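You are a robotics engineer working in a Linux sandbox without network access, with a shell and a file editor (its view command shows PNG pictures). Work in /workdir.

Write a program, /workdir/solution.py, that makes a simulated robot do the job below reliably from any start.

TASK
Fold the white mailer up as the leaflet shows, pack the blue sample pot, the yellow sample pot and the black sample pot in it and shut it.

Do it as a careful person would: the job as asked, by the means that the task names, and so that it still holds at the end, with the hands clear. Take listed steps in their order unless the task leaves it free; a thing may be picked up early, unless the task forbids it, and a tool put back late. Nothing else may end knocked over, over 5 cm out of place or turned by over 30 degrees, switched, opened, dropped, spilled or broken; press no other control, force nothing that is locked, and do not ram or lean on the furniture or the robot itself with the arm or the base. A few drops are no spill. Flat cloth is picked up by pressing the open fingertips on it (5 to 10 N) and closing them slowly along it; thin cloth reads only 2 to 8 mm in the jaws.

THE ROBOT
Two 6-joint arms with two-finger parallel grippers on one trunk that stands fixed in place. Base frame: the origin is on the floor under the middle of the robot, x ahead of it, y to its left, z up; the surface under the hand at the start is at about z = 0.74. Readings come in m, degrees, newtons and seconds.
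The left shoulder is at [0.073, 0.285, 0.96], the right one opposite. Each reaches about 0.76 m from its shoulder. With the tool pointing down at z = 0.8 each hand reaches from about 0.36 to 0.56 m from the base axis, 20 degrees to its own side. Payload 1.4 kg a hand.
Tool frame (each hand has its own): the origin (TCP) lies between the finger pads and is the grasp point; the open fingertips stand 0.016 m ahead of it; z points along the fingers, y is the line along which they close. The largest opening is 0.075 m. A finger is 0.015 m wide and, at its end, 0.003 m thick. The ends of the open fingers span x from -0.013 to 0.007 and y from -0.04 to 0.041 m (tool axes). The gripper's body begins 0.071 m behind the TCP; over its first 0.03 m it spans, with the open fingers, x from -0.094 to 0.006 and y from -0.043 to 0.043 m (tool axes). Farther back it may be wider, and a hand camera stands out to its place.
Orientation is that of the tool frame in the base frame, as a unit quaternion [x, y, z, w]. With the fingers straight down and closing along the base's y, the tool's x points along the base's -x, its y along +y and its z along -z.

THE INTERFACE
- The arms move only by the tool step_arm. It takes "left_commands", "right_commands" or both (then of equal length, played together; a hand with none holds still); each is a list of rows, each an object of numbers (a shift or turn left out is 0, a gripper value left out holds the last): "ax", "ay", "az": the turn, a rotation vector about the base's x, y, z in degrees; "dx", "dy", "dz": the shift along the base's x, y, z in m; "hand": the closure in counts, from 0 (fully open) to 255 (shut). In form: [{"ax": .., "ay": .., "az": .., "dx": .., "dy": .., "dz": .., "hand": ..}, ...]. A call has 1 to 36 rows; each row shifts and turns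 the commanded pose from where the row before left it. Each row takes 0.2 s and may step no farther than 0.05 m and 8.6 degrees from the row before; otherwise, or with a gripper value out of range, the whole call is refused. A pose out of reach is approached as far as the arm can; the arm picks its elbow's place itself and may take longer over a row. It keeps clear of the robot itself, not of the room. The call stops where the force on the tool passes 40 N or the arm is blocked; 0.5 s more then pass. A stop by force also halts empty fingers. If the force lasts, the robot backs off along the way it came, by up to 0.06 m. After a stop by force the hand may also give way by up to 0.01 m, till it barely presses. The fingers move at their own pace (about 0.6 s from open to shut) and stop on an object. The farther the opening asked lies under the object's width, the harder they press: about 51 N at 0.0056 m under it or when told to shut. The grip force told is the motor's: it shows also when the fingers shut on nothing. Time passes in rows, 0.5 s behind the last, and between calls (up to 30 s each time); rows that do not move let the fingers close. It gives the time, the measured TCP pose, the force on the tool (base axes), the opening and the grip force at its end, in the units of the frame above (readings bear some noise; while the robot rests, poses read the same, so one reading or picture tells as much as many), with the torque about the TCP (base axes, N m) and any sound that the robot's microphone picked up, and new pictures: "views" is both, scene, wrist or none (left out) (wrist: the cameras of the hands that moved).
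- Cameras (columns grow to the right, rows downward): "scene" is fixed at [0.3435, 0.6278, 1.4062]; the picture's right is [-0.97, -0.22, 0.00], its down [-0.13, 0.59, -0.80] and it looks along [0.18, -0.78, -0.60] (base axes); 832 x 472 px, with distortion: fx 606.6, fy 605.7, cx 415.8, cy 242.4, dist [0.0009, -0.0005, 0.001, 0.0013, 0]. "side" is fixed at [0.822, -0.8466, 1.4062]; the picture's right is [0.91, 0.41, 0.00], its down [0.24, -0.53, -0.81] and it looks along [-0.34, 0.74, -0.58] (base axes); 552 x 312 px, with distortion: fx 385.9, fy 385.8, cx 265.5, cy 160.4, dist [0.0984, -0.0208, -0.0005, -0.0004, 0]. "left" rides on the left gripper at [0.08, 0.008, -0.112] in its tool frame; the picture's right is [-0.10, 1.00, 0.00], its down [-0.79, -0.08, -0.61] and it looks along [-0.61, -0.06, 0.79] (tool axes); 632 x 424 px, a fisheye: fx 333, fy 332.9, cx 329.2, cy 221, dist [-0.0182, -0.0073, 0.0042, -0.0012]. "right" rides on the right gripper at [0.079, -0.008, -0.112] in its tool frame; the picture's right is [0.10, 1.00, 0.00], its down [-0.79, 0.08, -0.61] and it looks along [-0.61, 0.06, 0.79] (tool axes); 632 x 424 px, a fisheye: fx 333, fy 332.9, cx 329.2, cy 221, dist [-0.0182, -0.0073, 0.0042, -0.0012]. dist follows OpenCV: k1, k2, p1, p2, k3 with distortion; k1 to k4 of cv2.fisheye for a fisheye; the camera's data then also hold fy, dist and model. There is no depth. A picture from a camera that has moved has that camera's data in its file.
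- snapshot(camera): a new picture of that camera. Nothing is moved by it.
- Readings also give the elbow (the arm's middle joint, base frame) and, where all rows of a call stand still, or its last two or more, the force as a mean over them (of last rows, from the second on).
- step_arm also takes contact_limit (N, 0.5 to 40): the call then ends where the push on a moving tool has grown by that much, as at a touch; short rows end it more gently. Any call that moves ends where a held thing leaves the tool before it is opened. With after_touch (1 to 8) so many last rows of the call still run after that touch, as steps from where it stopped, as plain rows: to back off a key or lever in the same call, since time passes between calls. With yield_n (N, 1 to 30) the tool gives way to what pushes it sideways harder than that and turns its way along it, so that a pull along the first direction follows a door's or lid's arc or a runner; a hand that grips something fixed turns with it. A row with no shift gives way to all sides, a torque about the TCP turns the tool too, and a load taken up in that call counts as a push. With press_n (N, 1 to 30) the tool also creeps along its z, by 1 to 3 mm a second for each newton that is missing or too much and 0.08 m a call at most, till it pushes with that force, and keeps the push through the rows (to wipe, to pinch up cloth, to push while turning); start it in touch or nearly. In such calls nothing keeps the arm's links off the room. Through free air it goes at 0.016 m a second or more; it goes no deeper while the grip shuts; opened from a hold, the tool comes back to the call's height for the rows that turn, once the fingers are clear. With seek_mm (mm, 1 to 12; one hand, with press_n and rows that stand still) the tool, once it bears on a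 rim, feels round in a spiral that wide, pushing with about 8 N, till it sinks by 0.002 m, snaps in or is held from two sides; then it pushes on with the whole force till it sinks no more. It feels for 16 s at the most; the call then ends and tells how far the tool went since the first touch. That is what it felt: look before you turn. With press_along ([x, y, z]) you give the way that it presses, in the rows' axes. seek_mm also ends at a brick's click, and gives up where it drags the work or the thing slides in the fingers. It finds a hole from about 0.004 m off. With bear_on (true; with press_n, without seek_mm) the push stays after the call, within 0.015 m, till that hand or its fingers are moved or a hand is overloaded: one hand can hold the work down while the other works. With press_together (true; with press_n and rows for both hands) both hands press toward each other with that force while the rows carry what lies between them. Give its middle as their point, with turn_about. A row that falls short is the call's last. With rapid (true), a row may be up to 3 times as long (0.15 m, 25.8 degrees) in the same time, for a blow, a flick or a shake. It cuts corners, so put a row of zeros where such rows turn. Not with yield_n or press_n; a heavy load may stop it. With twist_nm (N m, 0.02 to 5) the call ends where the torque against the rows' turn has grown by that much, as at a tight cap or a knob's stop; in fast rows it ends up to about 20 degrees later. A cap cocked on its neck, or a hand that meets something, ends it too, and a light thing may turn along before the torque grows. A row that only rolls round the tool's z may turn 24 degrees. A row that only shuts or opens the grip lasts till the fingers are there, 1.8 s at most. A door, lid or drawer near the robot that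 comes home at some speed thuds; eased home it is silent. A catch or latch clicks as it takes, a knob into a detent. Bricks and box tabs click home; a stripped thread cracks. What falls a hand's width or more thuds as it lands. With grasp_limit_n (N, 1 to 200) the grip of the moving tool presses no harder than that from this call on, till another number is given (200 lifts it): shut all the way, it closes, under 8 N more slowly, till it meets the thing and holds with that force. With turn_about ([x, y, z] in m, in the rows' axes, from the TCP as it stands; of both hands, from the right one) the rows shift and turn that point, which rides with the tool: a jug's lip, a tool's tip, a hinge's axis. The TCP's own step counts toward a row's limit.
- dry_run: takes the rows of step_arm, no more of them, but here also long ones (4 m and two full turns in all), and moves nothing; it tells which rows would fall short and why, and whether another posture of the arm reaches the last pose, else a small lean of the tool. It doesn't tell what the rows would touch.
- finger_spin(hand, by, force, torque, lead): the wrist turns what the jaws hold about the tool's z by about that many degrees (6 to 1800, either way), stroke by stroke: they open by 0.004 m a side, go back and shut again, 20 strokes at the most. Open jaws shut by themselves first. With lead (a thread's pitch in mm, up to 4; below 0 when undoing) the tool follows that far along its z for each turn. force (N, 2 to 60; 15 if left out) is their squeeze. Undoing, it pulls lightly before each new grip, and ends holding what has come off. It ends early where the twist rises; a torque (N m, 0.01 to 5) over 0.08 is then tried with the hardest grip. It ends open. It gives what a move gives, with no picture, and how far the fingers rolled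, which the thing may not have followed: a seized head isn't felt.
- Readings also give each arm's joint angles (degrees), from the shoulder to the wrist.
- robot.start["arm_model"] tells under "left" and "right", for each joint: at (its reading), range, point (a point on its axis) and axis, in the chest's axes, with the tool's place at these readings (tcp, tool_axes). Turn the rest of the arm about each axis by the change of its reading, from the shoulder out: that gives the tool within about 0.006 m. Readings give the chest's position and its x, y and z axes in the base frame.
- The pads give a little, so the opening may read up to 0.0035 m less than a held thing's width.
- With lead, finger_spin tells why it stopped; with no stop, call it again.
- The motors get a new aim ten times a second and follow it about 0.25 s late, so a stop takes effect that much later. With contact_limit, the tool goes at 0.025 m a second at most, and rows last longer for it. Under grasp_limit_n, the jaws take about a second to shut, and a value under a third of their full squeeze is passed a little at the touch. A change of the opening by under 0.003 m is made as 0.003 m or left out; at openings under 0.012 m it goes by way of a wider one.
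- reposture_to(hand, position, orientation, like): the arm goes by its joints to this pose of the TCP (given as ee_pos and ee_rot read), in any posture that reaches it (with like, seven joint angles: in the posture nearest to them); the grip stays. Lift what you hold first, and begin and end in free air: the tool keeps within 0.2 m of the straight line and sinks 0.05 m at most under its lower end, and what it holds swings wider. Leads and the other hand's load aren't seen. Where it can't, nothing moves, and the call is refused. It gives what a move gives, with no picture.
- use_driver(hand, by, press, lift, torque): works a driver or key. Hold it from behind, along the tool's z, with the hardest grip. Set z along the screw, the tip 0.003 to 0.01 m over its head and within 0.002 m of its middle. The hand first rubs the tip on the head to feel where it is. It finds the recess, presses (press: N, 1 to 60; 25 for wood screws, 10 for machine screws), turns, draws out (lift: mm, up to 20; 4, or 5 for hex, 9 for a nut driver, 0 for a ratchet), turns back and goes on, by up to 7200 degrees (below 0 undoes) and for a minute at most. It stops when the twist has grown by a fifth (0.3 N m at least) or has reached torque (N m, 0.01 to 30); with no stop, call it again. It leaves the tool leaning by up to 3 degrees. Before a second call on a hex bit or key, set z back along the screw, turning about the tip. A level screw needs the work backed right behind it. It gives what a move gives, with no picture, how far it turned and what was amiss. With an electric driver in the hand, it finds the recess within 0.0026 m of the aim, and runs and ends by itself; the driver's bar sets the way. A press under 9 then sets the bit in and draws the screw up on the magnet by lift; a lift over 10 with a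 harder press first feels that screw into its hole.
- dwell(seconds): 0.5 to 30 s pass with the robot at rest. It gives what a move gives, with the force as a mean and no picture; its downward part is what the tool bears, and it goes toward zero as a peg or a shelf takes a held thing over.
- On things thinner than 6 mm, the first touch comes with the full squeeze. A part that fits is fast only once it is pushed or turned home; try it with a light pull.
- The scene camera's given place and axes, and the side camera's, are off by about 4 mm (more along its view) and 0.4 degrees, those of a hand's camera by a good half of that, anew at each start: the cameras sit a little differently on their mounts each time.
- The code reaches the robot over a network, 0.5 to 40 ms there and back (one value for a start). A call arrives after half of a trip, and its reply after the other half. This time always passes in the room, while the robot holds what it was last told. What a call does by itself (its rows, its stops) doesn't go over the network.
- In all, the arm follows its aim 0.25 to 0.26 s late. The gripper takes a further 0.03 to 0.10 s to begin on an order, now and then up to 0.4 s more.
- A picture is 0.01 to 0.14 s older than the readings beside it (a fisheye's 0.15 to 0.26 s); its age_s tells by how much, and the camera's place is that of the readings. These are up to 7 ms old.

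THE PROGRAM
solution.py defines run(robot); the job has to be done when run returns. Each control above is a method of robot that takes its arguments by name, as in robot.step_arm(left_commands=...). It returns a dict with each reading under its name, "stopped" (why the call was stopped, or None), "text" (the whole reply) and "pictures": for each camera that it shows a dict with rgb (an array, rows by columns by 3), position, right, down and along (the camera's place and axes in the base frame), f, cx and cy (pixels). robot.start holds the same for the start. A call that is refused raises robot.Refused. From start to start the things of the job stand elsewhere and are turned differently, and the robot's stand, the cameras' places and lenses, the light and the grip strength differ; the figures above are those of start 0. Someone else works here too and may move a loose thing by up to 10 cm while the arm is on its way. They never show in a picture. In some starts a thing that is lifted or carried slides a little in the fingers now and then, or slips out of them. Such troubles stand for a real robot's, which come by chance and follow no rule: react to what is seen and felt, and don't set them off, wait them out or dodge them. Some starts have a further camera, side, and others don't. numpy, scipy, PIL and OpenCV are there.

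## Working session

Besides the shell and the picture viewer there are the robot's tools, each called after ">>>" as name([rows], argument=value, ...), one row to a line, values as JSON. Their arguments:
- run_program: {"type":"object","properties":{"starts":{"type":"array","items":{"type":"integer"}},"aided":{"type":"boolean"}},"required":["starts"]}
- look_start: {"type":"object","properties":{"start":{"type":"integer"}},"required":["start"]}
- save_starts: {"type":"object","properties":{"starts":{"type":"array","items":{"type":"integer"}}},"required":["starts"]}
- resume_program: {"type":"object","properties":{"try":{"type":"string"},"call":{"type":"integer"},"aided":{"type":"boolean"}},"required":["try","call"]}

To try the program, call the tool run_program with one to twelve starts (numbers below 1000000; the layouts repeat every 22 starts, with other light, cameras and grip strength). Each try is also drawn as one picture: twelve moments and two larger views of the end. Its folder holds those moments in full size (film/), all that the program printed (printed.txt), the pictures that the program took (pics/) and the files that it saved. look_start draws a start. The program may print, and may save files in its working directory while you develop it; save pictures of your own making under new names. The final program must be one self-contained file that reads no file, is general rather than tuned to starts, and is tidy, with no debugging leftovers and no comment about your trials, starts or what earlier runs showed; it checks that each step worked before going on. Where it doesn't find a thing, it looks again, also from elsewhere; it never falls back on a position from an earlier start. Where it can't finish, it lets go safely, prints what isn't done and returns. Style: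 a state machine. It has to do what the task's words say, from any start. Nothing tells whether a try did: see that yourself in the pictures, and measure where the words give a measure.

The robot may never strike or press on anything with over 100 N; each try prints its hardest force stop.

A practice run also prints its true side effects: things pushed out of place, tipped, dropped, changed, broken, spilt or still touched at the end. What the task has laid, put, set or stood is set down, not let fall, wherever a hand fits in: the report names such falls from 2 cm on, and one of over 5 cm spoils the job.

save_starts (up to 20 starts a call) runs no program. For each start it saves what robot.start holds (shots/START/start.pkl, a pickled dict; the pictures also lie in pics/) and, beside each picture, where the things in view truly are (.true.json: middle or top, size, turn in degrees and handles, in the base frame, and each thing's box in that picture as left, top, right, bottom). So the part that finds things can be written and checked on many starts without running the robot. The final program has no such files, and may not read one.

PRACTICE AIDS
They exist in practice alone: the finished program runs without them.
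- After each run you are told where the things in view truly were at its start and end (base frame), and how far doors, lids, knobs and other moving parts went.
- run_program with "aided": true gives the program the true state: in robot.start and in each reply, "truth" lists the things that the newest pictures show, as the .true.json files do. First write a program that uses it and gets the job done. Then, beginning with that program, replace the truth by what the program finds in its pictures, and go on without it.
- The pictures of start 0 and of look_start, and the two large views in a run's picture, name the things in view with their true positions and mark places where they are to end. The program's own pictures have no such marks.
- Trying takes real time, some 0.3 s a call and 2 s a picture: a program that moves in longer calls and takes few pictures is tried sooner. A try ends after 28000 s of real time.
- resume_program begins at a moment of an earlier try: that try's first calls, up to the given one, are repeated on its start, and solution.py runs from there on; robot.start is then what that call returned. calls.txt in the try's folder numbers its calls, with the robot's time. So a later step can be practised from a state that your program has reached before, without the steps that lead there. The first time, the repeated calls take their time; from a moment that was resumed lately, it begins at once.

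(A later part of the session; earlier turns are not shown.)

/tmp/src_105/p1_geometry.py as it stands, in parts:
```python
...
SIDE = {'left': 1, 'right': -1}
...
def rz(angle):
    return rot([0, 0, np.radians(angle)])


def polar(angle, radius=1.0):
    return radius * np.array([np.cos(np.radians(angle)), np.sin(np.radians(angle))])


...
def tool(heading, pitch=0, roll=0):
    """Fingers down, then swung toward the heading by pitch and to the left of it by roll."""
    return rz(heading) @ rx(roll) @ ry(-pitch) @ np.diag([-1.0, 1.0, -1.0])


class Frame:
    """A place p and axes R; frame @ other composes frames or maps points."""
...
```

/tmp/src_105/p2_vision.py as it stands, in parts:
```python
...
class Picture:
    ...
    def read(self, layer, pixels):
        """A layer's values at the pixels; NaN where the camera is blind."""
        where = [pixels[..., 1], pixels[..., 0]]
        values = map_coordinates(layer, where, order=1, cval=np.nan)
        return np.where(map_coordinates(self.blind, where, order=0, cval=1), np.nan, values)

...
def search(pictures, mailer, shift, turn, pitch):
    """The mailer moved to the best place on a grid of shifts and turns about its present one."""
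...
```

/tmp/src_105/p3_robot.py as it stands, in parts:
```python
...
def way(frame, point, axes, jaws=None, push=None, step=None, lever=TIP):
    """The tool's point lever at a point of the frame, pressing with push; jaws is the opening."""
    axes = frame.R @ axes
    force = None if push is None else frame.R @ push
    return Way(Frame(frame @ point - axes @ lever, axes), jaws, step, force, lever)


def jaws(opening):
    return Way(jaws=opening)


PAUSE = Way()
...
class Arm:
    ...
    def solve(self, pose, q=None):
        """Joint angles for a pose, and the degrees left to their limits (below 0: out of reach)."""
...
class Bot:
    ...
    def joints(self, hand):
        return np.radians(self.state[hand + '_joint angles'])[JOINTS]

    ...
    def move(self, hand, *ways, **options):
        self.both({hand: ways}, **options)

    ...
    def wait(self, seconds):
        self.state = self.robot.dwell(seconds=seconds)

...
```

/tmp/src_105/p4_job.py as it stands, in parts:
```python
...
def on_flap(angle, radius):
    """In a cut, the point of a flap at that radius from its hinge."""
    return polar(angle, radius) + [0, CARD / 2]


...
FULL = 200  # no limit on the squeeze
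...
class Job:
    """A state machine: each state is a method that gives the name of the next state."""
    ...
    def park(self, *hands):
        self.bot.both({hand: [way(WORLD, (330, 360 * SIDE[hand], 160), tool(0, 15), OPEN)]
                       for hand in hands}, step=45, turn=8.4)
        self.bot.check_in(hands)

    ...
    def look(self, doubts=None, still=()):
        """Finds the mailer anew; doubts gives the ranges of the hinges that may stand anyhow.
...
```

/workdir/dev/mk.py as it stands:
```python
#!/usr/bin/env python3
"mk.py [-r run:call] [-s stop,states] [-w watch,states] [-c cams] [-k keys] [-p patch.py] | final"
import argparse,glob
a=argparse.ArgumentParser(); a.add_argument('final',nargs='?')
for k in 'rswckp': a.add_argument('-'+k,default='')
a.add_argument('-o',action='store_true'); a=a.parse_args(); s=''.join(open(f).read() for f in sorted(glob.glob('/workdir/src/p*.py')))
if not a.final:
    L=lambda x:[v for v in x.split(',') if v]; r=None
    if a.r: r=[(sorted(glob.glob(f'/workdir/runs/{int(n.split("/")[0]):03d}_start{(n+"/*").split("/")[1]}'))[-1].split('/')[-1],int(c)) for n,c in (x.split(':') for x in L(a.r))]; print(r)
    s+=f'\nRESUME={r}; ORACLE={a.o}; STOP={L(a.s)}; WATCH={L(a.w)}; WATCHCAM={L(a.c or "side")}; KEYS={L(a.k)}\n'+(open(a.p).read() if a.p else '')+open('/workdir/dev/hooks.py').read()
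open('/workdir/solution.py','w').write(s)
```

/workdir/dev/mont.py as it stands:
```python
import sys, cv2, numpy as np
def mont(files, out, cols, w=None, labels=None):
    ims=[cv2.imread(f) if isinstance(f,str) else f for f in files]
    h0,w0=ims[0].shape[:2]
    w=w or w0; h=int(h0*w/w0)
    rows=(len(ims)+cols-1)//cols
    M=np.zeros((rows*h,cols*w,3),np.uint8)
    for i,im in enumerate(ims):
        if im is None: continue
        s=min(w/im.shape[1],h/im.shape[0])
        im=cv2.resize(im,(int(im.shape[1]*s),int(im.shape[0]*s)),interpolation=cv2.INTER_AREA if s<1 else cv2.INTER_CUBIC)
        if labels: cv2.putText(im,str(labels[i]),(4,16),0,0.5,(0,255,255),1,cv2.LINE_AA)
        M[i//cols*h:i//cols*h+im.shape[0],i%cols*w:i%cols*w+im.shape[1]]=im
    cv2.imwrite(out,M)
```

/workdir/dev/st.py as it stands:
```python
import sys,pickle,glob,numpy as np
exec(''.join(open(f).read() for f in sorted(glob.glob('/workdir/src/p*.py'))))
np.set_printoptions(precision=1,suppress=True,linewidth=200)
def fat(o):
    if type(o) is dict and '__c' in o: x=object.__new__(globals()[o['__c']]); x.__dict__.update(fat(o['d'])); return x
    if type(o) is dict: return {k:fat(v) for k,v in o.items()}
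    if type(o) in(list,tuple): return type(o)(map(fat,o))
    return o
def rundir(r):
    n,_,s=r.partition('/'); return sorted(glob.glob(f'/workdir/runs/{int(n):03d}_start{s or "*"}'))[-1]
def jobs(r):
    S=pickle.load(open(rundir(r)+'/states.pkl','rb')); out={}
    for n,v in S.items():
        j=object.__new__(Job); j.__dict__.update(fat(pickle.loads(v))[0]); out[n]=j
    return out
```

View /workdir/dev/m1.png

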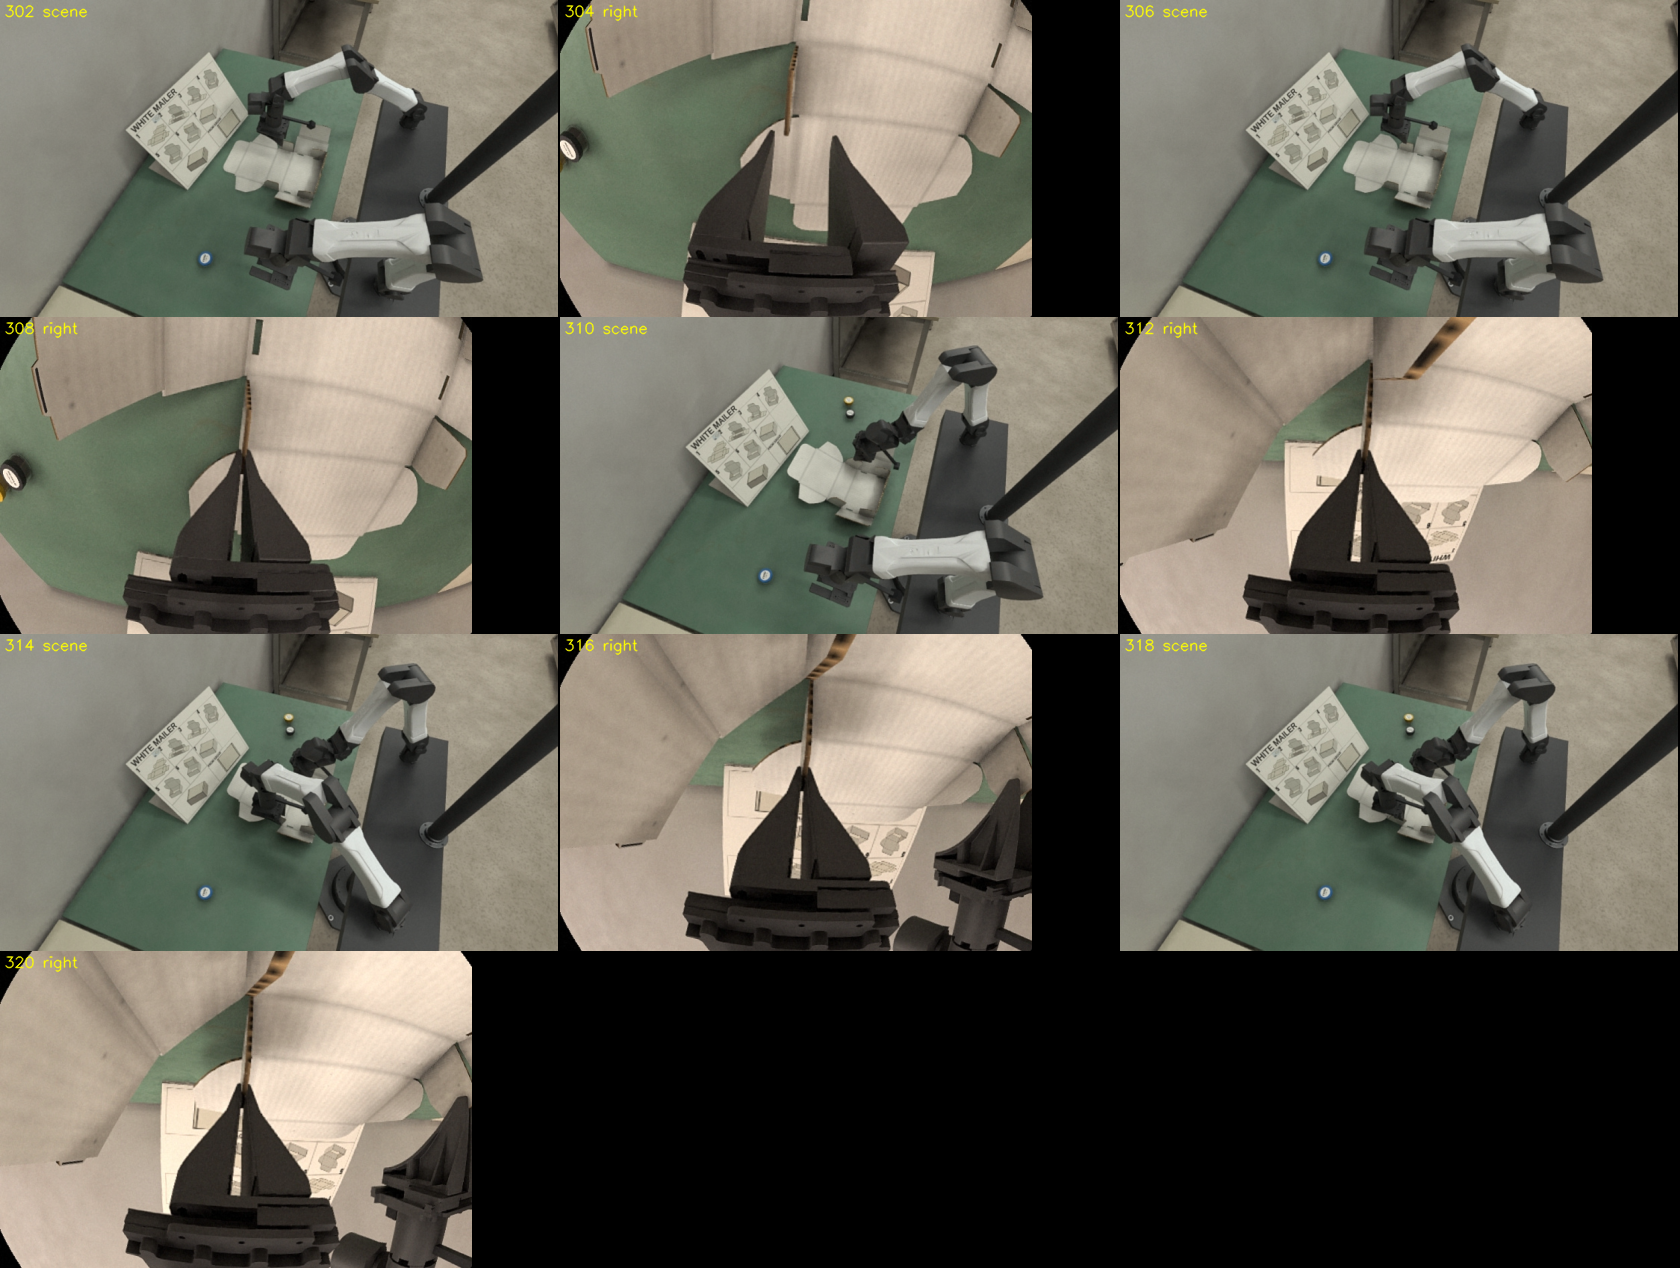

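```bash
cd /workdir; cat > dev/px.py <<'EOF'
def PATCH(job):
    def exp(self):
        self.look({'back wall': (0, 90)})
        box=self.box; hand='right'
        def ear(hand, angle, pitch, opening=None, back=0, press=0, splay=0, step=None):
            x, z = on_flap(angle, 27) + polar(angle + 90, 34) + polar(90 + pitch, back)
            corner = box @ Frame((61.5, 90 * SIDE[hand], 0), rz(-splay * SIDE[hand]))
            return way(corner, (x, 0, z), tool(0, pitch), opening, (0, 0, -press), step)
        def show(t):
            s=self.bot.state
            print('     ',t,np.array(s['right_joint angles']),'pos',np.array(s['right_ee_pos'])*1000,'F',s['right_ft_force'],'T',s['right_torque'],'cmdq',np.degrees(self.bot.arms['right'].solve(self.bot.commands['right'],self.bot.joints('right'))[0]))
        self.park('left')
        self.bot.move(hand, ear(hand, 0, 9, 35, 80), ear(hand, 0, 0, step=15)); show('down')
        self.bot.wait(1); show('wait')
        self.bot.move(hand, PAUSE); show('pause')
        self.bot.move(hand, jaws(20),PAUSE); show('20')
        self.bot.move(hand, jaws(0),squeeze=FULL); show('0'); print(self.bot.state['text'])
        self.bot.wait(1); show('wait')
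        self.bot.wait(2); show('wait')
        self.bot.move(hand, PAUSE); show('pause')
        self.bot.move(hand, PAUSE); show('pause')
        self.bot.move(hand, jaws(35),PAUSE); show('35')
        self.bot.wait(1); show('wait')
        raise KeyboardInterrupt
    Job.raise_back_wall=exp
EOF
python3 dev/mk.py -r 105/97:293 -p dev/px.py
```

```text
[('105_start97', 293)]
```

>>> resume_program(try="105_start97", call=293, aided=true)

```text
start 97: the program ran to its end; ended at 546 s after 15 calls; force stops 0; side effects: none; picture: runs/107_start97/film.png
truly, at the start (base frame, m): white mailer middle [0.367, -0.077, 0.741], turned -57.0 degrees; blue sample pot middle [0.37, 0.309, 0.752], turned -81.0 degrees; white mailer inside top [0.37, -0.074, 0.743], turned -57.0 degrees; yellow sample pot middle [0.583, -0.261, 0.752], turned -25.0 degrees; black sample pot middle [0.548, -0.378, 0.752], turned 2.0 degrees; white mailer left outer wall middle [0.298, 0.028, 0.741], turned to 0.0 degrees (shut 90.0, open 0.0); white mailer left wall top middle [0.279, 0.057, 0.741], turned to 0.0 degrees (shut 90.0, open 0.0); white mailer left inner wall middle [0.26, 0.086, 0.741], turned to 0.0 degrees (shut 90.0, open 0.0); white mailer left front ear middle [0.226, -0.029, 0.741], turned to -0.0 degrees (shut 90.0, open 0.0); white mailer left back ear middle [0.379, 0.072, 0.741], turned to 0.0 degrees (shut 90.0, open 0.0); white mailer front wall middle [0.29, -0.128, 0.741], turned to 0.0 degrees (shut 90.0, open 0.0); white mailer back wall middle [0.445, -0.025, 0.741], turned to -0.0 degrees (shut 90.0, open 0.0); white mailer left lid wing middle [0.464, 0.113, 0.741], turned to 0.0 degrees (shut 90.0, open 0.0); white mailer lid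 middle [0.521, 0.025, 0.741], turned to -0.0 degrees (shut 90.0, open 0.0); white mailer right front ear middle [0.355, -0.225, 0.741], turned to -0.0 degrees (shut 90.0, open 0.0); white mailer right outer wall middle [0.436, -0.181, 0.741], turned to 0.0 degrees (shut 90.0, open 0.0)
truly, at the end (base frame, m): white mailer middle [0.382, -0.026, 0.742], turned -89.0 degrees; blue sample pot middle [0.587, 0.382, 0.752], turned -77.0 degrees; white mailer inside top [0.386, -0.025, 0.743], turned -89.0 degrees; yellow sample pot middle [0.578, -0.452, 0.752], turned -45.0 degrees; black sample pot middle [0.548, -0.378, 0.752], turned 2.0 degrees; white mailer right back ear middle [0.476, -0.114, 0.769], turned to 90.4 degrees (shut 90.0, open 0.0); white mailer right outer wall middle [0.384, -0.142, 0.763], turned to 42.8 degrees (shut 90.0, open 0.0); white mailer right wall top middle [0.385, -0.167, 0.787], turned to 17.0 degrees (shut 90.0, open 0.0); white mailer back wall middle [0.476, -0.024, 0.742], turned to -0.0 degrees (shut 90.0, open 0.0); white mailer right inner wall middle [0.385, -0.184, 0.817], turned to 0.9 degrees (shut 90.0, open 0.0); white mailer right front ear middle [0.348, -0.119, 0.774], turned to 84.3 degrees (shut 90.0, open 0.0); white mailer right lid wing middle [0.57, -0.128, 0.742], turned to 1.3 degrees (shut 90.0, open 0.0); white mailer lid middle [0.567, -0.023, 0.741], turned to 0.0 degrees (shut 90.0, open 0.0); white mailer front wall middle [0.319, -0.027, 0.773], turned to 85.8 degrees (shut 90.0, open 0.0); white mailer left back ear middle [0.473, 0.066, 0.769], turned to 89.8 degrees (shut 90.0, open 0.0); white mailer left front ear middle [0.345, 0.065, 0.774], turned to 88.4 degrees (shut 90.0, open 0.0)
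truly, parts that move: white mailer left outer wall turns from 90 (shut) to 0 (open) degrees: 0 at the start, 0 to 46.1 on the way, 46.1 at the end; white mailer left wall top turns from 90 (shut) to 0 (open) degrees: 0 at the start, 0 to 17 on the way, 17 at the end; white mailer left inner wall turns from 90 (shut) to 0 (open) degrees: 0 at the start, 0 to 1.3 on the way, 1.3 at the end; white mailer left front ear turns from 90 (shut) to 0 (open) degrees: -0 at the start, -0 to 88.6 on the way, 88.4 at the end; white mailer left back ear turns from 90 (shut) to 0 (open) degrees: 0 at the start, 0 to 90 on the way, 89.8 at the end; white mailer front wall turns from 90 (shut) to 0 (open) degrees: 0 at the start, 0 to 85.9 on the way, 85.8 at the end; white mailer back wall turns from 90 (shut) to 0 (open) degrees: -0 at the start, -0.1 to 0.2 on the way, -0 at the end; white mailer left lid wing turns from 90 (shut) to 0 (open) degrees: 0 at the start, 0 to 0 on the way, 0 at the end
      wait [20.9 71.   0.  37.5 79.5 87.6 20.1] pos [ 469.7 -120.   793.6] F [-3.5, -0.7, 0.5] T [-0.03, 0.0, -0.03] cmdq [20.8 71.4 35.5 80.4 87.4 20.3] #308 t=546 real=20 end
```

```bash
cd /workdir; cat runs/107_start97/log.txt | cut -c1-260
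```

```text
resume ('105_start97', 293) 0.0
   #294 l(-86 152 191) o(-59 28 -0.2) e(-1 4 1) F(0 1 -1) w75.0 r(-86 -143 185) o(61 28 -0.1) e(-1 2 -5) F(-0 1 -1) w75.0
  #296 look (377 -7 1) moved(7 8 1) sup 0.91 err[-0.7  0.8  0.6] bw 0/0
   #297 l(-44 368 161) o(-1 15 -0.2) e(-0 0 1) F(-5 -2 -2) w75.0
   #298 r(83 -91 33) o(0 -1 -0.9) e(-6 -1 -2) F(-2 -1 1) w35.0
      down [21.  71.8  0.  35.6 81.4 87.8 20.2] pos [ 467.9 -120.4  796.3] F [-1.8, -0.8, 0.8] T [-0.06, 0.04, 0.0] cmdq [20.8 71.4 35.4 80.4 87.4 20.3]
      wait [20.9 71.7  0.  36.  80.8 87.8 20.2] pos [ 469.4 -120.7  794.8] F [6.6, 3.1, -0.3] T [-0.1, 0.07, -0.02] cmdq [20.8 71.4 35.4 80.4 87.4 20.3]
   #300 r(84 -91 31) o(0 -1 -0.8) e(-4 -2 -3) F(7 2 0) w35.0
      pause [20.9 71.7  0.  36.  80.8 87.8 20.2] pos [ 469.4 -120.7  794.8] F [7.0, 1.9, 0.4] T [-0.04, 0.11, 0.0] cmdq [20.8 71.4 35.4 80.4 87.4 20.3]
   #301 r(85 -91 31) o(0 -1 -0.8) e(-4 -1 -3) F(6 2 1) w20.0
      20 [20.9 72.   0.  35.3 81.1 87.8 20.2] pos [ 469.9 -120.5  794.8] F [5.7, 2.5, 0.6] T [-0.05, 0.1, -0.01] cmdq [20.8 71.4 35.4 80.4 87.4 20.3]
   #302 r(86 -90 32) o(0 -1 -0.5) e(-3 -1 -3) F(12 5 0) w2.2
      0 [20.9 71.8  0.  35.6 80.8 87.6 20.1] pos [ 470.6 -119.8  795.3] F [12.1, 5.3, 0.3] T [-0.07, 0.12, -0.09] cmdq [20.8 71.4 35.4 80.4 87.4 20.3]
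time_s: 537.3
left_ee_pos: [0.3277, 0.3509, 0.9158]
left_ee_rot: [-0.009, 0.993, -0.009, 0.116]
left_ft_force: [-0.8, 0.4, -0.3]
left_mean force: [-1.3, -0.85, -0.53]
left_torque: [-0.02, -0.03, -0.01]
left_gripper_width: 0.075
left_finger_force: 0.0
left_joint angles: [-11.3, -0.6, 0.0, 119.1, 48.6, 86.5, -9.9]
left_elbow: [0.0771, 0.3031, 1.224]
right_ee_pos: [0.4706, -0.1198, 0.7953]
right_ee_rot: [-0.005, 0.997, -0.005, -0.073]
right_ft_force: [12.1, 5.3, 0.3]
right_mean force: [4.54, 2.24, 1.0]
right_torque: [-0.07, 0.12, -0.09]
right_gripper_width: 0.0022
right_finger_force: 51.7
right_joint angles: [20.9, 71.8, 0.0, 35.6, 80.8, 87.6, 20.1]
right_elbow: [0.3129, -0.204, 1.0431]
right joints allow a turn about the tool's z of: [100.0, -140.0]
chest position: [-0.0001, -0.0001, 0.96]
chest axes: [[1.0, 0.0, 0.0], [0.0, 1.0, 0.0], [0.0, 0.0, 1.0]]
      wait [20.9 71.7  0.  35.8 80.6 87.6 20.1] pos [ 470.1 -119.8  794.8] F [1.6, 0.6, -0.4] T [-0.07, 0.03, -0.02] cmdq [20.8 71.4 35.5 80.4 87.4 20.3]
      wait [20.9 71.7  0.  35.9 80.6 87.6 20.1] pos [ 470.1 -119.9  794.8] F [0.2, 0.5, -0.3] T [-0.06, 0.07, -0.02] cmdq [20.8 71.4 35.5 80.4 87.4 20.3]
   #305 r(85 -91 32) o(0 -1 -0.5) e(-3 -1 -3) F(1 1 0) w2.2
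      pause [20.9 71.7  0.  35.9 80.6 87.6 20.1] pos [ 470.1 -119.9  794.8] F [1.0, 1.1, 0.5] T [-0.05, 0.06, -0.02] cmdq [20.8 71.4 35.5 80.4 87.4 20.3]
   #306 r(85 -91 32) o(0 -1 -0.5) e(-3 -1 -3) F(2 1 -0) w2.2
      pause [20.9 71.7  0.  35.9 80.6 87.6 20.1] pos [ 470.1 -119.9  794.8] F [1.6, 1.5, -0.2] T [-0.02, 0.08, -0.02] cmdq [20.8 71.4 35.5 80.4 87.4 20.3]
   #307 r(84 -91 30) o(0 -0 -0.5) e(-4 -1 -5) F(-3 -1 -1) w35.2
      35 [20.9 71.   0.  37.5 79.5 87.6 20.1] pos [ 469.6 -120.1  793.5] F [-3.0, -0.7, -1.2] T [-0.02, 0.02, -0.02] cmdq [20.8 71.4 35.5 80.4 87.4 20.3]
      wait [20.9 71.   0.  37.5 79.5 87.6 20.1] pos [ 469.7 -120.   793.6] F [-3.5, -0.7, 0.5] T [-0.03, 0.0, -0.03] cmdq [20.8 71.4 35.5 80.4 87.4 20.3]
#308 t=546 real=20 end
```

```bash
cd /workdir; python3 - <<'EOF'
s=open('dev/px.py').read()
a=s.index("        self.bot.wait(1); show('wait')")
s=s[:a]+'''        self.bot.move(hand, jaws(0),squeeze=FULL); show('0'); print([l for l in self.bot.state['text'].split('\\n') if not l.startswith(('left','chest'))])
        self.bot.wait(1); show('wait')
        self.bot.wait(2); show('wait')
        self.bot.move(hand, PAUSE); show('pause')
        for angle in np.linspace(0, 44, 5)[1:]:
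            self.bot.move(hand, ear(hand, angle, angle, press=2), turn=5); show(angle)
        self.bot.wait(2); show('wait')
        self.bot.move(hand, jaws(35),PAUSE); show('35')
        self.bot.wait(1); show('wait')
        raise KeyboardInterrupt
    Job.raise_back_wall=exp
'''
open('dev/px.py','w').write(s)
EOF
python3 dev/mk.py -r 105/97:293 -p dev/px.py
```

```text
[('105_start97', 293)]
```

>>> resume_program(try="105_start97", call=293, aided=true)

```text
start 97: the program ran to its end; ended at 548 s after 16 calls; force stops 0; side effects: none; picture: runs/108_start97/film.png
truly, at the start (base frame, m): white mailer middle [0.367, -0.077, 0.741], turned -57.0 degrees; blue sample pot middle [0.37, 0.309, 0.752], turned -81.0 degrees; white mailer inside top [0.37, -0.074, 0.743], turned -57.0 degrees; yellow sample pot middle [0.583, -0.261, 0.752], turned -25.0 degrees; black sample pot middle [0.548, -0.378, 0.752], turned 2.0 degrees; white mailer left outer wall middle [0.298, 0.028, 0.741], turned to 0.0 degrees (shut 90.0, open 0.0); white mailer left wall top middle [0.279, 0.057, 0.741], turned to 0.0 degrees (shut 90.0, open 0.0); white mailer left inner wall middle [0.26, 0.086, 0.741], turned to 0.0 degrees (shut 90.0, open 0.0); white mailer left front ear middle [0.226, -0.029, 0.741], turned to -0.0 degrees (shut 90.0, open 0.0); white mailer left back ear middle [0.379, 0.072, 0.741], turned to 0.0 degrees (shut 90.0, open 0.0); white mailer front wall middle [0.29, -0.128, 0.741], turned to 0.0 degrees (shut 90.0, open 0.0); white mailer back wall middle [0.445, -0.025, 0.741], turned to -0.0 degrees (shut 90.0, open 0.0); white mailer left lid wing middle [0.464, 0.113, 0.741], turned to 0.0 degrees (shut 90.0, open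 0.0); white mailer lid middle [0.521, 0.025, 0.741], turned to -0.0 degrees (shut 90.0, open 0.0); white mailer right front ear middle [0.355, -0.225, 0.741], turned to -0.0 degrees (shut 90.0, open 0.0); white mailer right outer wall middle [0.436, -0.181, 0.741], turned to 0.0 degrees (shut 90.0, open 0.0)
truly, at the end (base frame, m): white mailer middle [0.367, -0.018, 0.742], turned -90.0 degrees; blue sample pot middle [0.587, 0.382, 0.752], turned -77.0 degrees; white mailer inside top [0.371, -0.018, 0.743], turned -90.0 degrees; yellow sample pot middle [0.578, -0.452, 0.752], turned -45.0 degrees; black sample pot middle [0.548, -0.378, 0.752], turned 2.0 degrees; white mailer right back ear middle [0.458, -0.109, 0.769], turned to 89.6 degrees (shut 90.0, open 0.0); white mailer right outer wall middle [0.366, -0.134, 0.763], turned to 43.2 degrees (shut 90.0, open 0.0); white mailer right wall top middle [0.366, -0.159, 0.788], turned to 17.1 degrees (shut 90.0, open 0.0); white mailer right inner wall middle [0.365, -0.175, 0.818], turned to 1.0 degrees (shut 90.0, open 0.0); white mailer right front ear middle [0.329, -0.11, 0.774], turned to 84.4 degrees (shut 90.0, open 0.0); white mailer back wall middle [0.46, -0.019, 0.742], turned to -0.1 degrees (shut 90.0, open 0.0); white mailer right lid wing middle [0.551, -0.125, 0.742], turned to 1.1 degrees (shut 90.0, open 0.0); white mailer front wall middle [0.303, -0.017, 0.773], turned to 85.6 degrees (shut 90.0, open 0.0); white mailer lid middle [0.551, -0.019, 0.742], turned to -0.1 degrees (shut 90.0, open 0.0); white mailer left back ear middle [0.459, 0.071, 0.769], turned to 90.0 degrees (shut 90.0, open 0.0); white mailer left front ear middle [0.331, 0.073, 0.774], turned to 88.6 degrees (shut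 90.0, open 0.0)
truly, parts that move: white mailer left outer wall turns from 90 (shut) to 0 (open) degrees: 0 at the start, 0 to 46.1 on the way, 46.1 at the end; white mailer left wall top turns from 90 (shut) to 0 (open) degrees: 0 at the start, 0 to 17 on the way, 17 at the end; white mailer left inner wall turns from 90 (shut) to 0 (open) degrees: 0 at the start, 0 to 1.3 on the way, 1.3 at the end; white mailer left front ear turns from 90 (shut) to 0 (open) degrees: -0 at the start, -0 to 88.6 on the way, 88.6 at the end; white mailer left back ear turns from 90 (shut) to 0 (open) degrees: 0 at the start, 0 to 90 on the way, 90 at the end; white mailer front wall turns from 90 (shut) to 0 (open) degrees: 0 at the start, 0 to 85.9 on the way, 85.6 at the end; white mailer back wall turns from 90 (shut) to 0 (open) degrees: -0 at the start, -0.1 to 12.4 on the way, -0.1 at the end; white mailer left lid wing turns from 90 (shut) to 0 (open) degrees: 0 at the start, 0 to 0 on the way, 0 at the end
      wait [ 30.2  30.6   0.  122.2  -3.8 109.1  22. ] pos [ 431.  -128.5  772.7] F [0.7, 0.4, -0.6] T [-0.04, -0.08, -0.1] cmdq [ 30.3  30.3 122.5  -3.  107.8  22.3] #309 t=548 real=27 end
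```

```bash
cd /workdir; tail -n +5 runs/108_start97/log.txt | cut -c1-560
```

```text
   #298 r(86 -90 30) o(0 -1 -0.8) e(-2 -1 -5) F(3 2 0) w35.0
      down [20.9 72.9  0.  33.9 81.6 87.9 20.3] pos [ 471.6 -120.   793.3] F [2.9, 1.8, 0.4] T [-0.07, 0.1, -0.01] cmdq [20.7 71.4 35.5 80.4 87.4 20.3]
   #299 r(98 -88 42) o(0 2 0.3) e(9 2 5) F(13 4 5) w1.8
      0 [20.7 71.6  0.  33.2 80.3 87.9 20.3] pos [ 482.9 -116.9  803.5] F [13.4, 4.2, 4.7] T [0.01, 0.05, -0.04] cmdq [20.7 71.4 35.5 80.4 87.4 20.3]
['time_s: 533.8', 'right_ee_pos: [0.4829, -0.1169, 0.8035]', 'right_ee_rot: [-0.003, 0.999, 0.002, -0.048]', 'right_ft_force: [13.4, 4.2, 4.7]', 'right_mean force: [10.88, 4.03, 1.48]', 'right_torque: [0.01, 0.05, -0.04]', 'right_gripper_width: 0.0018', 'right_finger_force: 51.7', 'right_joint angles: [20.7, 71.6, 0.0, 33.2, 80.3, 87.9, 20.3]', 'right_elbow: [0.3129, -0.204, 1.043]', "right joints allow a turn about the tool's z of: [100.0, -140.0]"]
      wait [20.6 70.2  0.  32.9 78.4 87.9 20.3] pos [ 495.3 -113.5  814.1] F [12.6, 4.3, 8.5] T [0.0, -0.06, 0.0] cmdq [20.7 71.4 35.5 80.4 87.4 20.3]
      wait [20.6 70.1  0.  33.  78.4 87.9 20.3] pos [ 495.2 -113.6  814.1] F [11.3, 3.2, 7.0] T [-0.01, -0.1, 0.0] cmdq [20.7 71.4 35.5 80.4 87.4 20.3]
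   #302 r(112 -84 55) o(-0 5 1.5) e(22 6 16) F(11 3 8) w1.8
      pause [20.6 70.1  0.  33.  78.4 87.9 20.3] pos [ 495.2 -113.7  814.2] F [10.6, 2.8, 8.1] T [-0.05, -0.1, 0.01] cmdq [20.7 71.4 35.5 80.4 87.4 20.3]
   #303 r(131 -79 84) o(-0 22 4.6) e(50 14 43) F(5 0 13) w1.8
      11.0 [21.8 49.   0.  67.8 48.  91.6 21.4] pos [ 509.  -107.8  833.4] F [5.4, 0.4, 12.9] T [0.08, 0.03, 0.01] cmdq [22.5 53.5 69.9 54.7 91.7 21.7]
   #304 r(132 -76 94) o(-0 35 5.1) e(62 19 48) F(3 -1 10) w1.8
      22.0 [24.  38.4  0.  88.5 26.2 97.1 22.3] pos [ 508.3 -104.7  834.7] F [3.4, -1.0, 10.5] T [0.04, 0.14, 0.04] cmdq [24.7 42.2 91.1 35.3 96.5 22.7]
   #305 r(97 -84 73) o(-1 40 2.2) e(39 11 30) F(3 -1 6) w1.8
      33.0 [ 26.9  32.2   0.  106.7  10.9 103.2  22.5] pos [ 473.  -114.3  810.2] F [2.6, -1.2, 6.3] T [-0.01, 0.22, 0.11] cmdq [ 27.3  34.5 108.2  16.6 101.8  23. ]
   #306 r(77 -90 62) o(-1 48 0.5) e(29 6 23) F(2 -1 6) w1.8
      44.0 [ 29.8  29.1   0.  120.6  -6.  109.3  21.5] pos [ 453.6 -120.5  794.9] F [2.5, -1.2, 6.4] T [-0.08, 0.32, 0.06] cmdq [ 30.3  30.3 122.5  -3.  107.8  22.3]
      wait [ 29.8  29.1   0.  120.6  -6.  109.2  21.5] pos [ 453.4 -120.5  794.7] F [2.3, -0.6, 5.6] T [-0.04, 0.26, 0.05] cmdq [ 30.3  30.3 122.5  -3.  107.8  22.3]
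   #308 r(55 -97 37) o(-0 43 -1.8) e(6 -1 1) F(-0 0 -0) w34.8
      35 [ 30.2  30.6   0.  122.2  -3.8 109.1  22. ] pos [ 431.1 -128.5  772.8] F [-0.1, 0.2, -0.3] T [-0.01, -0.09, -0.07] cmdq [ 30.3  30.3 122.5  -3.  107.8  22.3]
      wait [ 30.2  30.6   0.  122.2  -3.8 109.1  22. ] pos [ 431.  -128.5  772.7] F [0.7, 0.4, -0.6] T [-0.04, -0.08, -0.1] cmdq [ 30.3  30.3 122.5  -3.  107.8  22.3]
#309 t=548 real=27 end
```

```bash
cd /workdir; cat > dev/closes.py <<'EOF'
import re,glob,numpy as np,collections
R=collections.defaultdict(list)
for d in sorted(glob.glob('runs/10[0235]_start*')):
    last={};st=None
    for l in open(d+'/log.txt'):
        m=re.search(r'== (\w+)',l)
        if m: st=m[1]; continue
        if ' look ' in l: last={}
        n=re.match(r'\s+#(\d+) [lr]\(',l)
        if not n: continue
        for h,p,e,F,w in re.findall(r'([lr])\(([^)]*)\) o\([^)]*\) e\(([^)]*)\) F\(([^)]*)\) w([\d.]+)',l):
            p=np.array(p.split(),float);e=np.array(e.split(),float);w=float(w)
            if h in last and last[h][2]>w+8 and w<11 and w>0.8 and np.linalg.norm((p-e)-(last[h][0]-last[h][1]))<4:
                R[st].append((round(float(np.linalg.norm(p-last[h][0])),0),d[5:],int(n[1]),w))
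            last[h]=(p,e,w)
for k,v in R.items():
    v.sort(reverse=True); print(k,len(v),'median',v[len(v)//2][0],v[:5])
EOF
python3 dev/closes.py; cat src/p1_geometry.py | sed -n 60,175p
```

```text
face_mailer 47 median 1.0 [(4.0, '105_start94', 199, 2.6), (4.0, '103_start81', 201, 2.5), (4.0, '103_start77', 185, 2.6), (3.0, '105_start88', 180, 2.5), (3.0, '102_start73', 229, 2.6)]
fold_front_ear 94 median 1.0 [(4.0, '103_start76', 240, 2.4), (3.0, '105_start89', 321, 2.5), (3.0, '103_start87', 285, 2.5), (3.0, '102_start70', 275, 2.7), (3.0, '100_start63', 326, 2.5)]
raise_back_wall 98 median 1.0 [(18.0, '105_start97', 299, 1.8), (7.0, '102_start75', 295, 2.1), (5.0, '100_start54', 332, 2.2), (4.0, '100_start63', 359, 2.2), (4.0, '100_start61', 369, 2.1)]
roll_side 45 median 3.0 [(5.0, '100_start63', 387, 9.0), (4.0, '105_start87', 337, 8.7), (4.0, '103_start87', 341, 8.7), (4.0, '103_start80', 340, 8.9), (4.0, '103_start69', 361, 8.9)]
take_lid 49 median 1.0 [(4.0, '100_start65', 390, 2.3), (2.0, '103_start78', 531, 2.4), (2.0, '103_start78', 489, 2.0), (2.0, '103_start78', 447, 2.0), (2.0, '102_start56', 451, 2.3)]
fold_wings 89 median 2.0 [(5.0, '105_start87', 414, 2.5), (5.0, '102_start73', 499, 2.6), (4.0, '105_start95', 478, 2.4), (4.0, '103_start87', 403, 2.5), (4.0, '103_start85', 412, 2.7)]
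check_wings 38 median 2.0 [(3.0, '105_start89', 468, 4.3), (3.0, '103_start77', 427, 4.4), (3.0, '102_start68', 470, 5.4), (3.0, '102_start67', 433, 5.3), (3.0, '100_start58', 453, 5.8)]
latch_side 5 median 2.0 [(4.0, '105_start87', 327, 9.0), (4.0, '100_start64', 389, 8.6), (2.0, '105_start90', 421, 8.6), (1.0, '102_start73', 396, 8.6), (1.0, '100_start65', 318, 9.2)]
def unit(vectors):
    return vectors / (np.linalg.norm(vectors, axis=-1, keepdims=True) + 1e-12)


def tool(heading, pitch=0, roll=0):
    """Fingers down, then swung toward the heading by pitch and to the left of it by roll."""
    return rz(heading) @ rx(roll) @ ry(-pitch) @ np.diag([-1.0, 1.0, -1.0])


class Frame:
    """A place p and axes R; frame @ other composes frames or maps points."""

    def __init__(self, p=(0, 0, 0), R=np.eye(3)):
        self.p = np.array(p, float)
        self.R = R

    def __matmul__(self, other):
        if isinstance(other, Frame):
            return Frame(self @ other.p, self.R @ other.R)
        return np.asarray(other, float) @ self.R.T + self.p

    def inv(self):
        return Frame(-self.R.T @ self.p, self.R.T)

    @property
    def yaw(self):
        return np.degrees(np.arctan2(-self.R[0, 1], self.R[1, 1]))

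    def nudged(self, twist, pivot=None):
        """Shifted by twist[:3] and turned by twist[3:] (radians) about the pivot."""
        pivot = self.p if pivot is None else pivot
        turn = rot(twist[3:])
        return Frame(pivot + twist[:3] + turn @ (self.p - pivot), turn @ self.R)

    def twist_to(self, other):
        return np.r_[other.p - self.p, rotvec(other.R @ self.R.T)]

    def toward(self, other, share, pivot=(0, 0, 0)):
        """Part of the way to another frame, with the local point pivot going straight."""
        start = self @ pivot
        twist = np.r_[other @ pivot - start, rotvec(other.R @ self.R.T)]
        return self.nudged(share * twist, start)


def on_table(x, y, yaw):
    return Frame((x, y, TABLE), rz(yaw))


WORLD = on_table(0, 0, 0)


# ---------------------------------------------------------------- the mailer

Panel = namedtuple('Panel', 'parent pivot axis outline normals')
# Along outlines: how wide the card's cut side looks, and whether the face is turned from the light.
Edges = namedtuple('Edges', 'points normals tangents cuts shaded panels')
CARD = 3.0


def make_panels():
    """The flat blank: each panel with its hinge and its counter-clockwise outline."""
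    panels = {}

    def add(name, parent, pivot, axis, outline):
        outline = cv2.convexHull(np.array(outline, np.float32))[:, 0].astype(float)
        normals = unit(np.roll(outline, -1, 0) - outline) @ [[0, -1], [1, 0]]
        panels[name] = Panel(parent, np.r_[pivot, CARD / 2], np.r_[axis, 0.0], outline, normals)

    def mirrored(points, sx, sy):
        return [(sx * x, sy * y) for x, y in points]

    def rectangle(x0, x1, y0, y1):
        return [(x0, y0), (x1, y0), (x1, y1), (x0, y1)]

    tuck = [(244, 76.7), (280, 76.7), (289, 75), (296, 70), (300, 63), (300.7, 56)]
    ear = [(64.8, 90), (122.6, 90), (120.4, 122), (107.7, 146), (68.5, 146), (64.8, 142)]
    wing = [(127, 82), (237.5, 82), (218.7, 134.6), (178, 134.6), (150, 117), (140, 108),
            (134, 100), (129, 90)]
    inner = [(-59.2, 163.1), (59.2, 163.1), (56.3, 223), (-56.3, 223)]
    add('base', None, (0, 0), (0, 0), rectangle(-61.5, 61.5, -93.2, 93.2))
    add('front wall', 'base', (-61.5, 0), (0, 1), rectangle(-124.3, -61.5, -90, 90))
    add('back wall', 'base', (61.5, 0), (0, -1), rectangle(61.5, 124.5, -90, 90))
    add('lid', 'back wall', (124.5, 0), (0, -1), rectangle(124.5, 244, -82, 82))
    add('tuck flap', 'lid', (244, 0), (0, -1), tuck + mirrored(tuck, 1, -1))
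    for side, m in SIDE.items():
        add(side + ' front ear', 'front wall', (0, 90 * m), (m, 0), mirrored(ear, -1, m))
        add(side + ' back ear', 'back wall', (0, 90 * m), (m, 0), mirrored(ear, 1, m))
        add(side + ' wing', 'lid', (0, 82 * m), (m, 0), mirrored(wing, 1, m))
        add(side + ' outer wall', 'base', (0, 93.2 * m), (m, 0),
            rectangle(-63, 63, 93.2 * m, 156.2 * m))
        add(side + ' wall top', side + ' outer wall', (0, 156.2 * m), (m, 0),
            rectangle(-59.2, 59.2, 156.2 * m, 163.1 * m))
        add(side + ' inner wall', side + ' wall top', (0, 163.1 * m), (m, 0),
            mirrored(inner, 1, m))
    return panels


PANELS = make_panels()
HINGES = list(PANELS)[1:]
OUTLINE = np.vstack([np.c_[p.outline, np.zeros(len(p.outline))] for p in PANELS.values()])


def within(panel, points, margin=0.0):
    """Which points of the flat blank lie on the panel, grown by the margin."""
    reach = (panel.outline * panel.normals).sum(1) + margin
    return (points[..., :2] @ panel.normals.T <= reach).all(-1)


def chain(name):
    """The hinges between a panel and the base."""
    return [] if name == 'base' else [name] + chain(PANELS[name].parent)


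def outline_samples(name, spacing=5.0):
    """Points round a panel, their outward normals, and the panel across each (or '')."""
    panel = PANELS[name]
```

```bash
cd /workdir; sed -n 95,200p src/p2_vision.py; cat dev/t5.py
```

```text
        best = np.clip(drop.argmax(1), 1, len(offsets) - 2)
        a, b, c = (drop[np.arange(len(best)), best + k] for k in (-1, 0, 1))
        found = offsets[best] + 0.25 * np.clip((a - c) / np.minimum(a - 2 * b + c, -1e-6), -1, 1)
        found[(b < 0.05) | (a <= 0) | (c <= 0)] = np.nan
        return points, panels, gains, found

    def evidence(self, mailer, below='base', reach=1.5):
        """For each edge point in view, from 0 to 1, how well the picture bears it out."""
        drop = self.profiles(mailer, below, reach)[-1]
        return np.clip((drop.max(1) - 0.02) / 0.08, 0, 1)


def support(pictures, mailer, below='base'):
    """The share of the edges in view that the pictures bear out, and their number."""
    evidence = np.concatenate([picture.evidence(mailer, below) for picture in pictures])
    return evidence.sum() / (len(evidence) + 1), len(evidence)


def refine(pictures, mailer, loose, slack, reaches):
    """Fits the mailer's pose, its hinges and the cameras' poses to the edges in the pictures.

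    loose is how far the pose may be off (shifts, then turns in radians), slack the same for the
    hinges, in degrees. Gives the mailer, each camera's correction and that one's covariance.
    """
    hinge_spread = np.radians([slack.get(name, 1.0) for name in HINGES])
    prior = np.linalg.inv(block_diag(np.diag(np.r_[loose, hinge_spread] ** 2),
                                     *[picture.spread for picture in pictures]))
    first = 6 + len(HINGES)
    total = np.zeros(len(prior))
    for picture in pictures:
        picture.pose = picture.believed
    for reach in reaches:
        frames = mailer.frames()
        pivots = np.array([frames[name] @ PANELS[name].pivot for name in HINGES])
        axes = np.array([frames[name].R @ PANELS[name].axis for name in HINGES])
        blocks = []
        for k, picture in enumerate(pictures):
            points, panels, gains, found = picture.measure(mailer, reach)
            rows = np.zeros((len(points), len(prior)))
            rows[:, :6] = np.c_[gains, np.cross(points - mailer.pose.p, gains)]
            swing = np.cross(axes, points[:, None] - pivots)
            rows[:, 6:first] = np.einsum('nhi,ni->nh', swing, gains) * CARRIES[panels]
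            rows[:, first + 6 * k:][:, :6] = -np.c_[gains, np.cross(points - picture.pivot, gains)]
            noise = np.hypot(0.4, 0.4 * np.linalg.norm(gains, axis=1))
            blocks.append((np.c_[rows, found] / noise[:, None])[np.isfinite(found)])
        rows, found = np.vstack(blocks)[:, :-1], np.vstack(blocks)[:, -1]
        step = np.zeros(len(prior))
        for width in np.geomspace(reach * 2, max(reach / 4, 1), 6):
            weights = 1 / (1 + ((found - rows @ step) / width) ** 2) / (8 * max(reach / 3, 1) ** 2)
            information = prior + rows.T @ (weights[:, None] * rows)
            step = np.linalg.solve(information, rows.T @ (weights * found) - prior @ total)
        total += step
        angles = {name: mailer.angles[name] + np.degrees(change)
                  for name, change in zip(HINGES, step[6:first])}
        mailer = Mailer(mailer.pose.nudged(step[:6]), angles)
        for picture, twist in zip(pictures, step[first:].reshape(-1, 6)):
            picture.pose = picture.pose.nudged(twist, picture.pivot)
    covariance = np.linalg.inv(information)
    return mailer, total[first:].reshape(-1, 6), [
        covariance[k:k + 6, k:k + 6] for k in range(first, len(prior), 6)]


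def scan(pictures, mailer, hinge, low, high):
    """The mailer with that hinge at the angle, from low to high, that fits the pictures best."""
    def score(candidate):
        return sum((picture.evidence(candidate, hinge) - 0.45).sum() for picture in pictures)

    return max((mailer.changed(angles={hinge: angle}) for angle in np.arange(low, high + 1, 3.0)),
               key=score)


def search(pictures, mailer, shift, turn, pitch):
    """The mailer moved to the best place on a grid of shifts and turns about its present one."""
    steps = np.arange(-(shift // pitch), shift // pitch + 1) * pitch
    shifts = np.array([(x, y, 0) for x in steps for y in steps])
    count = int(np.ceil(turn / (0.35 * pitch)))
    poses = [mailer.pose @ Frame(R=rz(angle)) for angle in np.linspace(-turn, turn, 2 * count + 1)]
    scores = np.zeros((len(poses), len(shifts)))
    for picture in pictures:
        for k, pose in enumerate(poses):
            points, normals = (a[::3] for a in mailer.changed(pose).edges(picture.pose.p)[:2])
            inside, outside = (
                picture.read(picture.white, picture.project(shifts[:, None] + points + away))
                for away in (-0.6 * pitch * normals, 0.6 * pitch * normals))
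            contrast = (inside - outside) / (0.3 + inside + outside)
            scores[k] += np.nansum(np.clip(contrast, -0.15, 0.15) - 0.03, 1)
    k, j = np.unravel_index(scores.argmax(), scores.shape)
    return mailer.changed(Frame(poses[k].p + shifts[j], poses[k].R))


def grid(x0, x1, y0, y1, pitch, height=0.0):
    x, y = np.meshgrid(np.arange(x0, x1, pitch), np.arange(y0, y1, pitch), indexing='ij')
    return np.dstack([x, y, np.full(x.shape, TABLE + height)])


def from_above(picture, points):
    """The colours at a grid of points, as red, green and blue layers; NaN where not in view."""
    pixels = picture.project(points)
    clear = picture.unblocked(points)
    return [np.where(clear, picture.read(picture.rgb[..., k], pixels), np.nan) for k in range(3)]


def ring_mean(layer, inner, outer, pitch):
    steps = np.arange(-(outer // pitch), outer // pitch + 1) * pitch
    radius = np.hypot(*np.meshgrid(steps, steps))
    kernel = np.float32((radius >= inner) & (radius <= outer))
import sys,time
exec(open('/workdir/dev/st.py').read())
import pickle
def shots(r): return pickle.load(open(rundir(r)+'/shots2.pkl','rb'))
def pic(s):
    L=dict(s['lens'],rgb=cv2.imdecode(s['lens']['rgb'],1)); return Picture(L,Frame(*s['pose']),s['pivot'],s['spread'],s['obstacles'])
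def ml(t): return t and Mailer(Frame(t[0],t[1]),t[2])
def ab(n): return ''.join(w[0] for w in n.split())
def desc(m,t=None):
    s=f'({m.pose.p[0]:.0f} {m.pose.p[1]:.0f} {m.pose.yaw:.0f}) '
    return s+' '.join(f'{ab(n)} {m.angles[n]:.0f}'+(f'/{t.angles[n]:.0f}' if t else '') for n in HINGES if (abs(m.angles[n]-t.angles[n])>6 if t else abs(m.angles[n])>3))
sys.path.insert(0,'/workdir/dev')
from mont import mont
def overlay(p,m,reach=2):
    im=p.lens['rgb'][...,::-1].copy()
    P,pan,g,f=p.measure(m,reach)
    for q,x in zip(p.project(P),f): cv2.circle(im,tuple((q*16).astype(int)),16,(0,255,0) if abs(x)<1.5 else (0,0,255),-1,cv2.LINE_AA,4)
    return im
def load(r,ns):
    S=[s for s in shots(r) if s['n'] in ns]
    J=jobs(r); j=J[max(n for n in J if n<ns[0])]
    exp=ml(S[0]['model']); exp=exp.changed(on_table(*exp.pose.p[:2],exp.pose.yaw))
    return j,[pic(s) for s in S],exp,ml(S[0]['true'])
```

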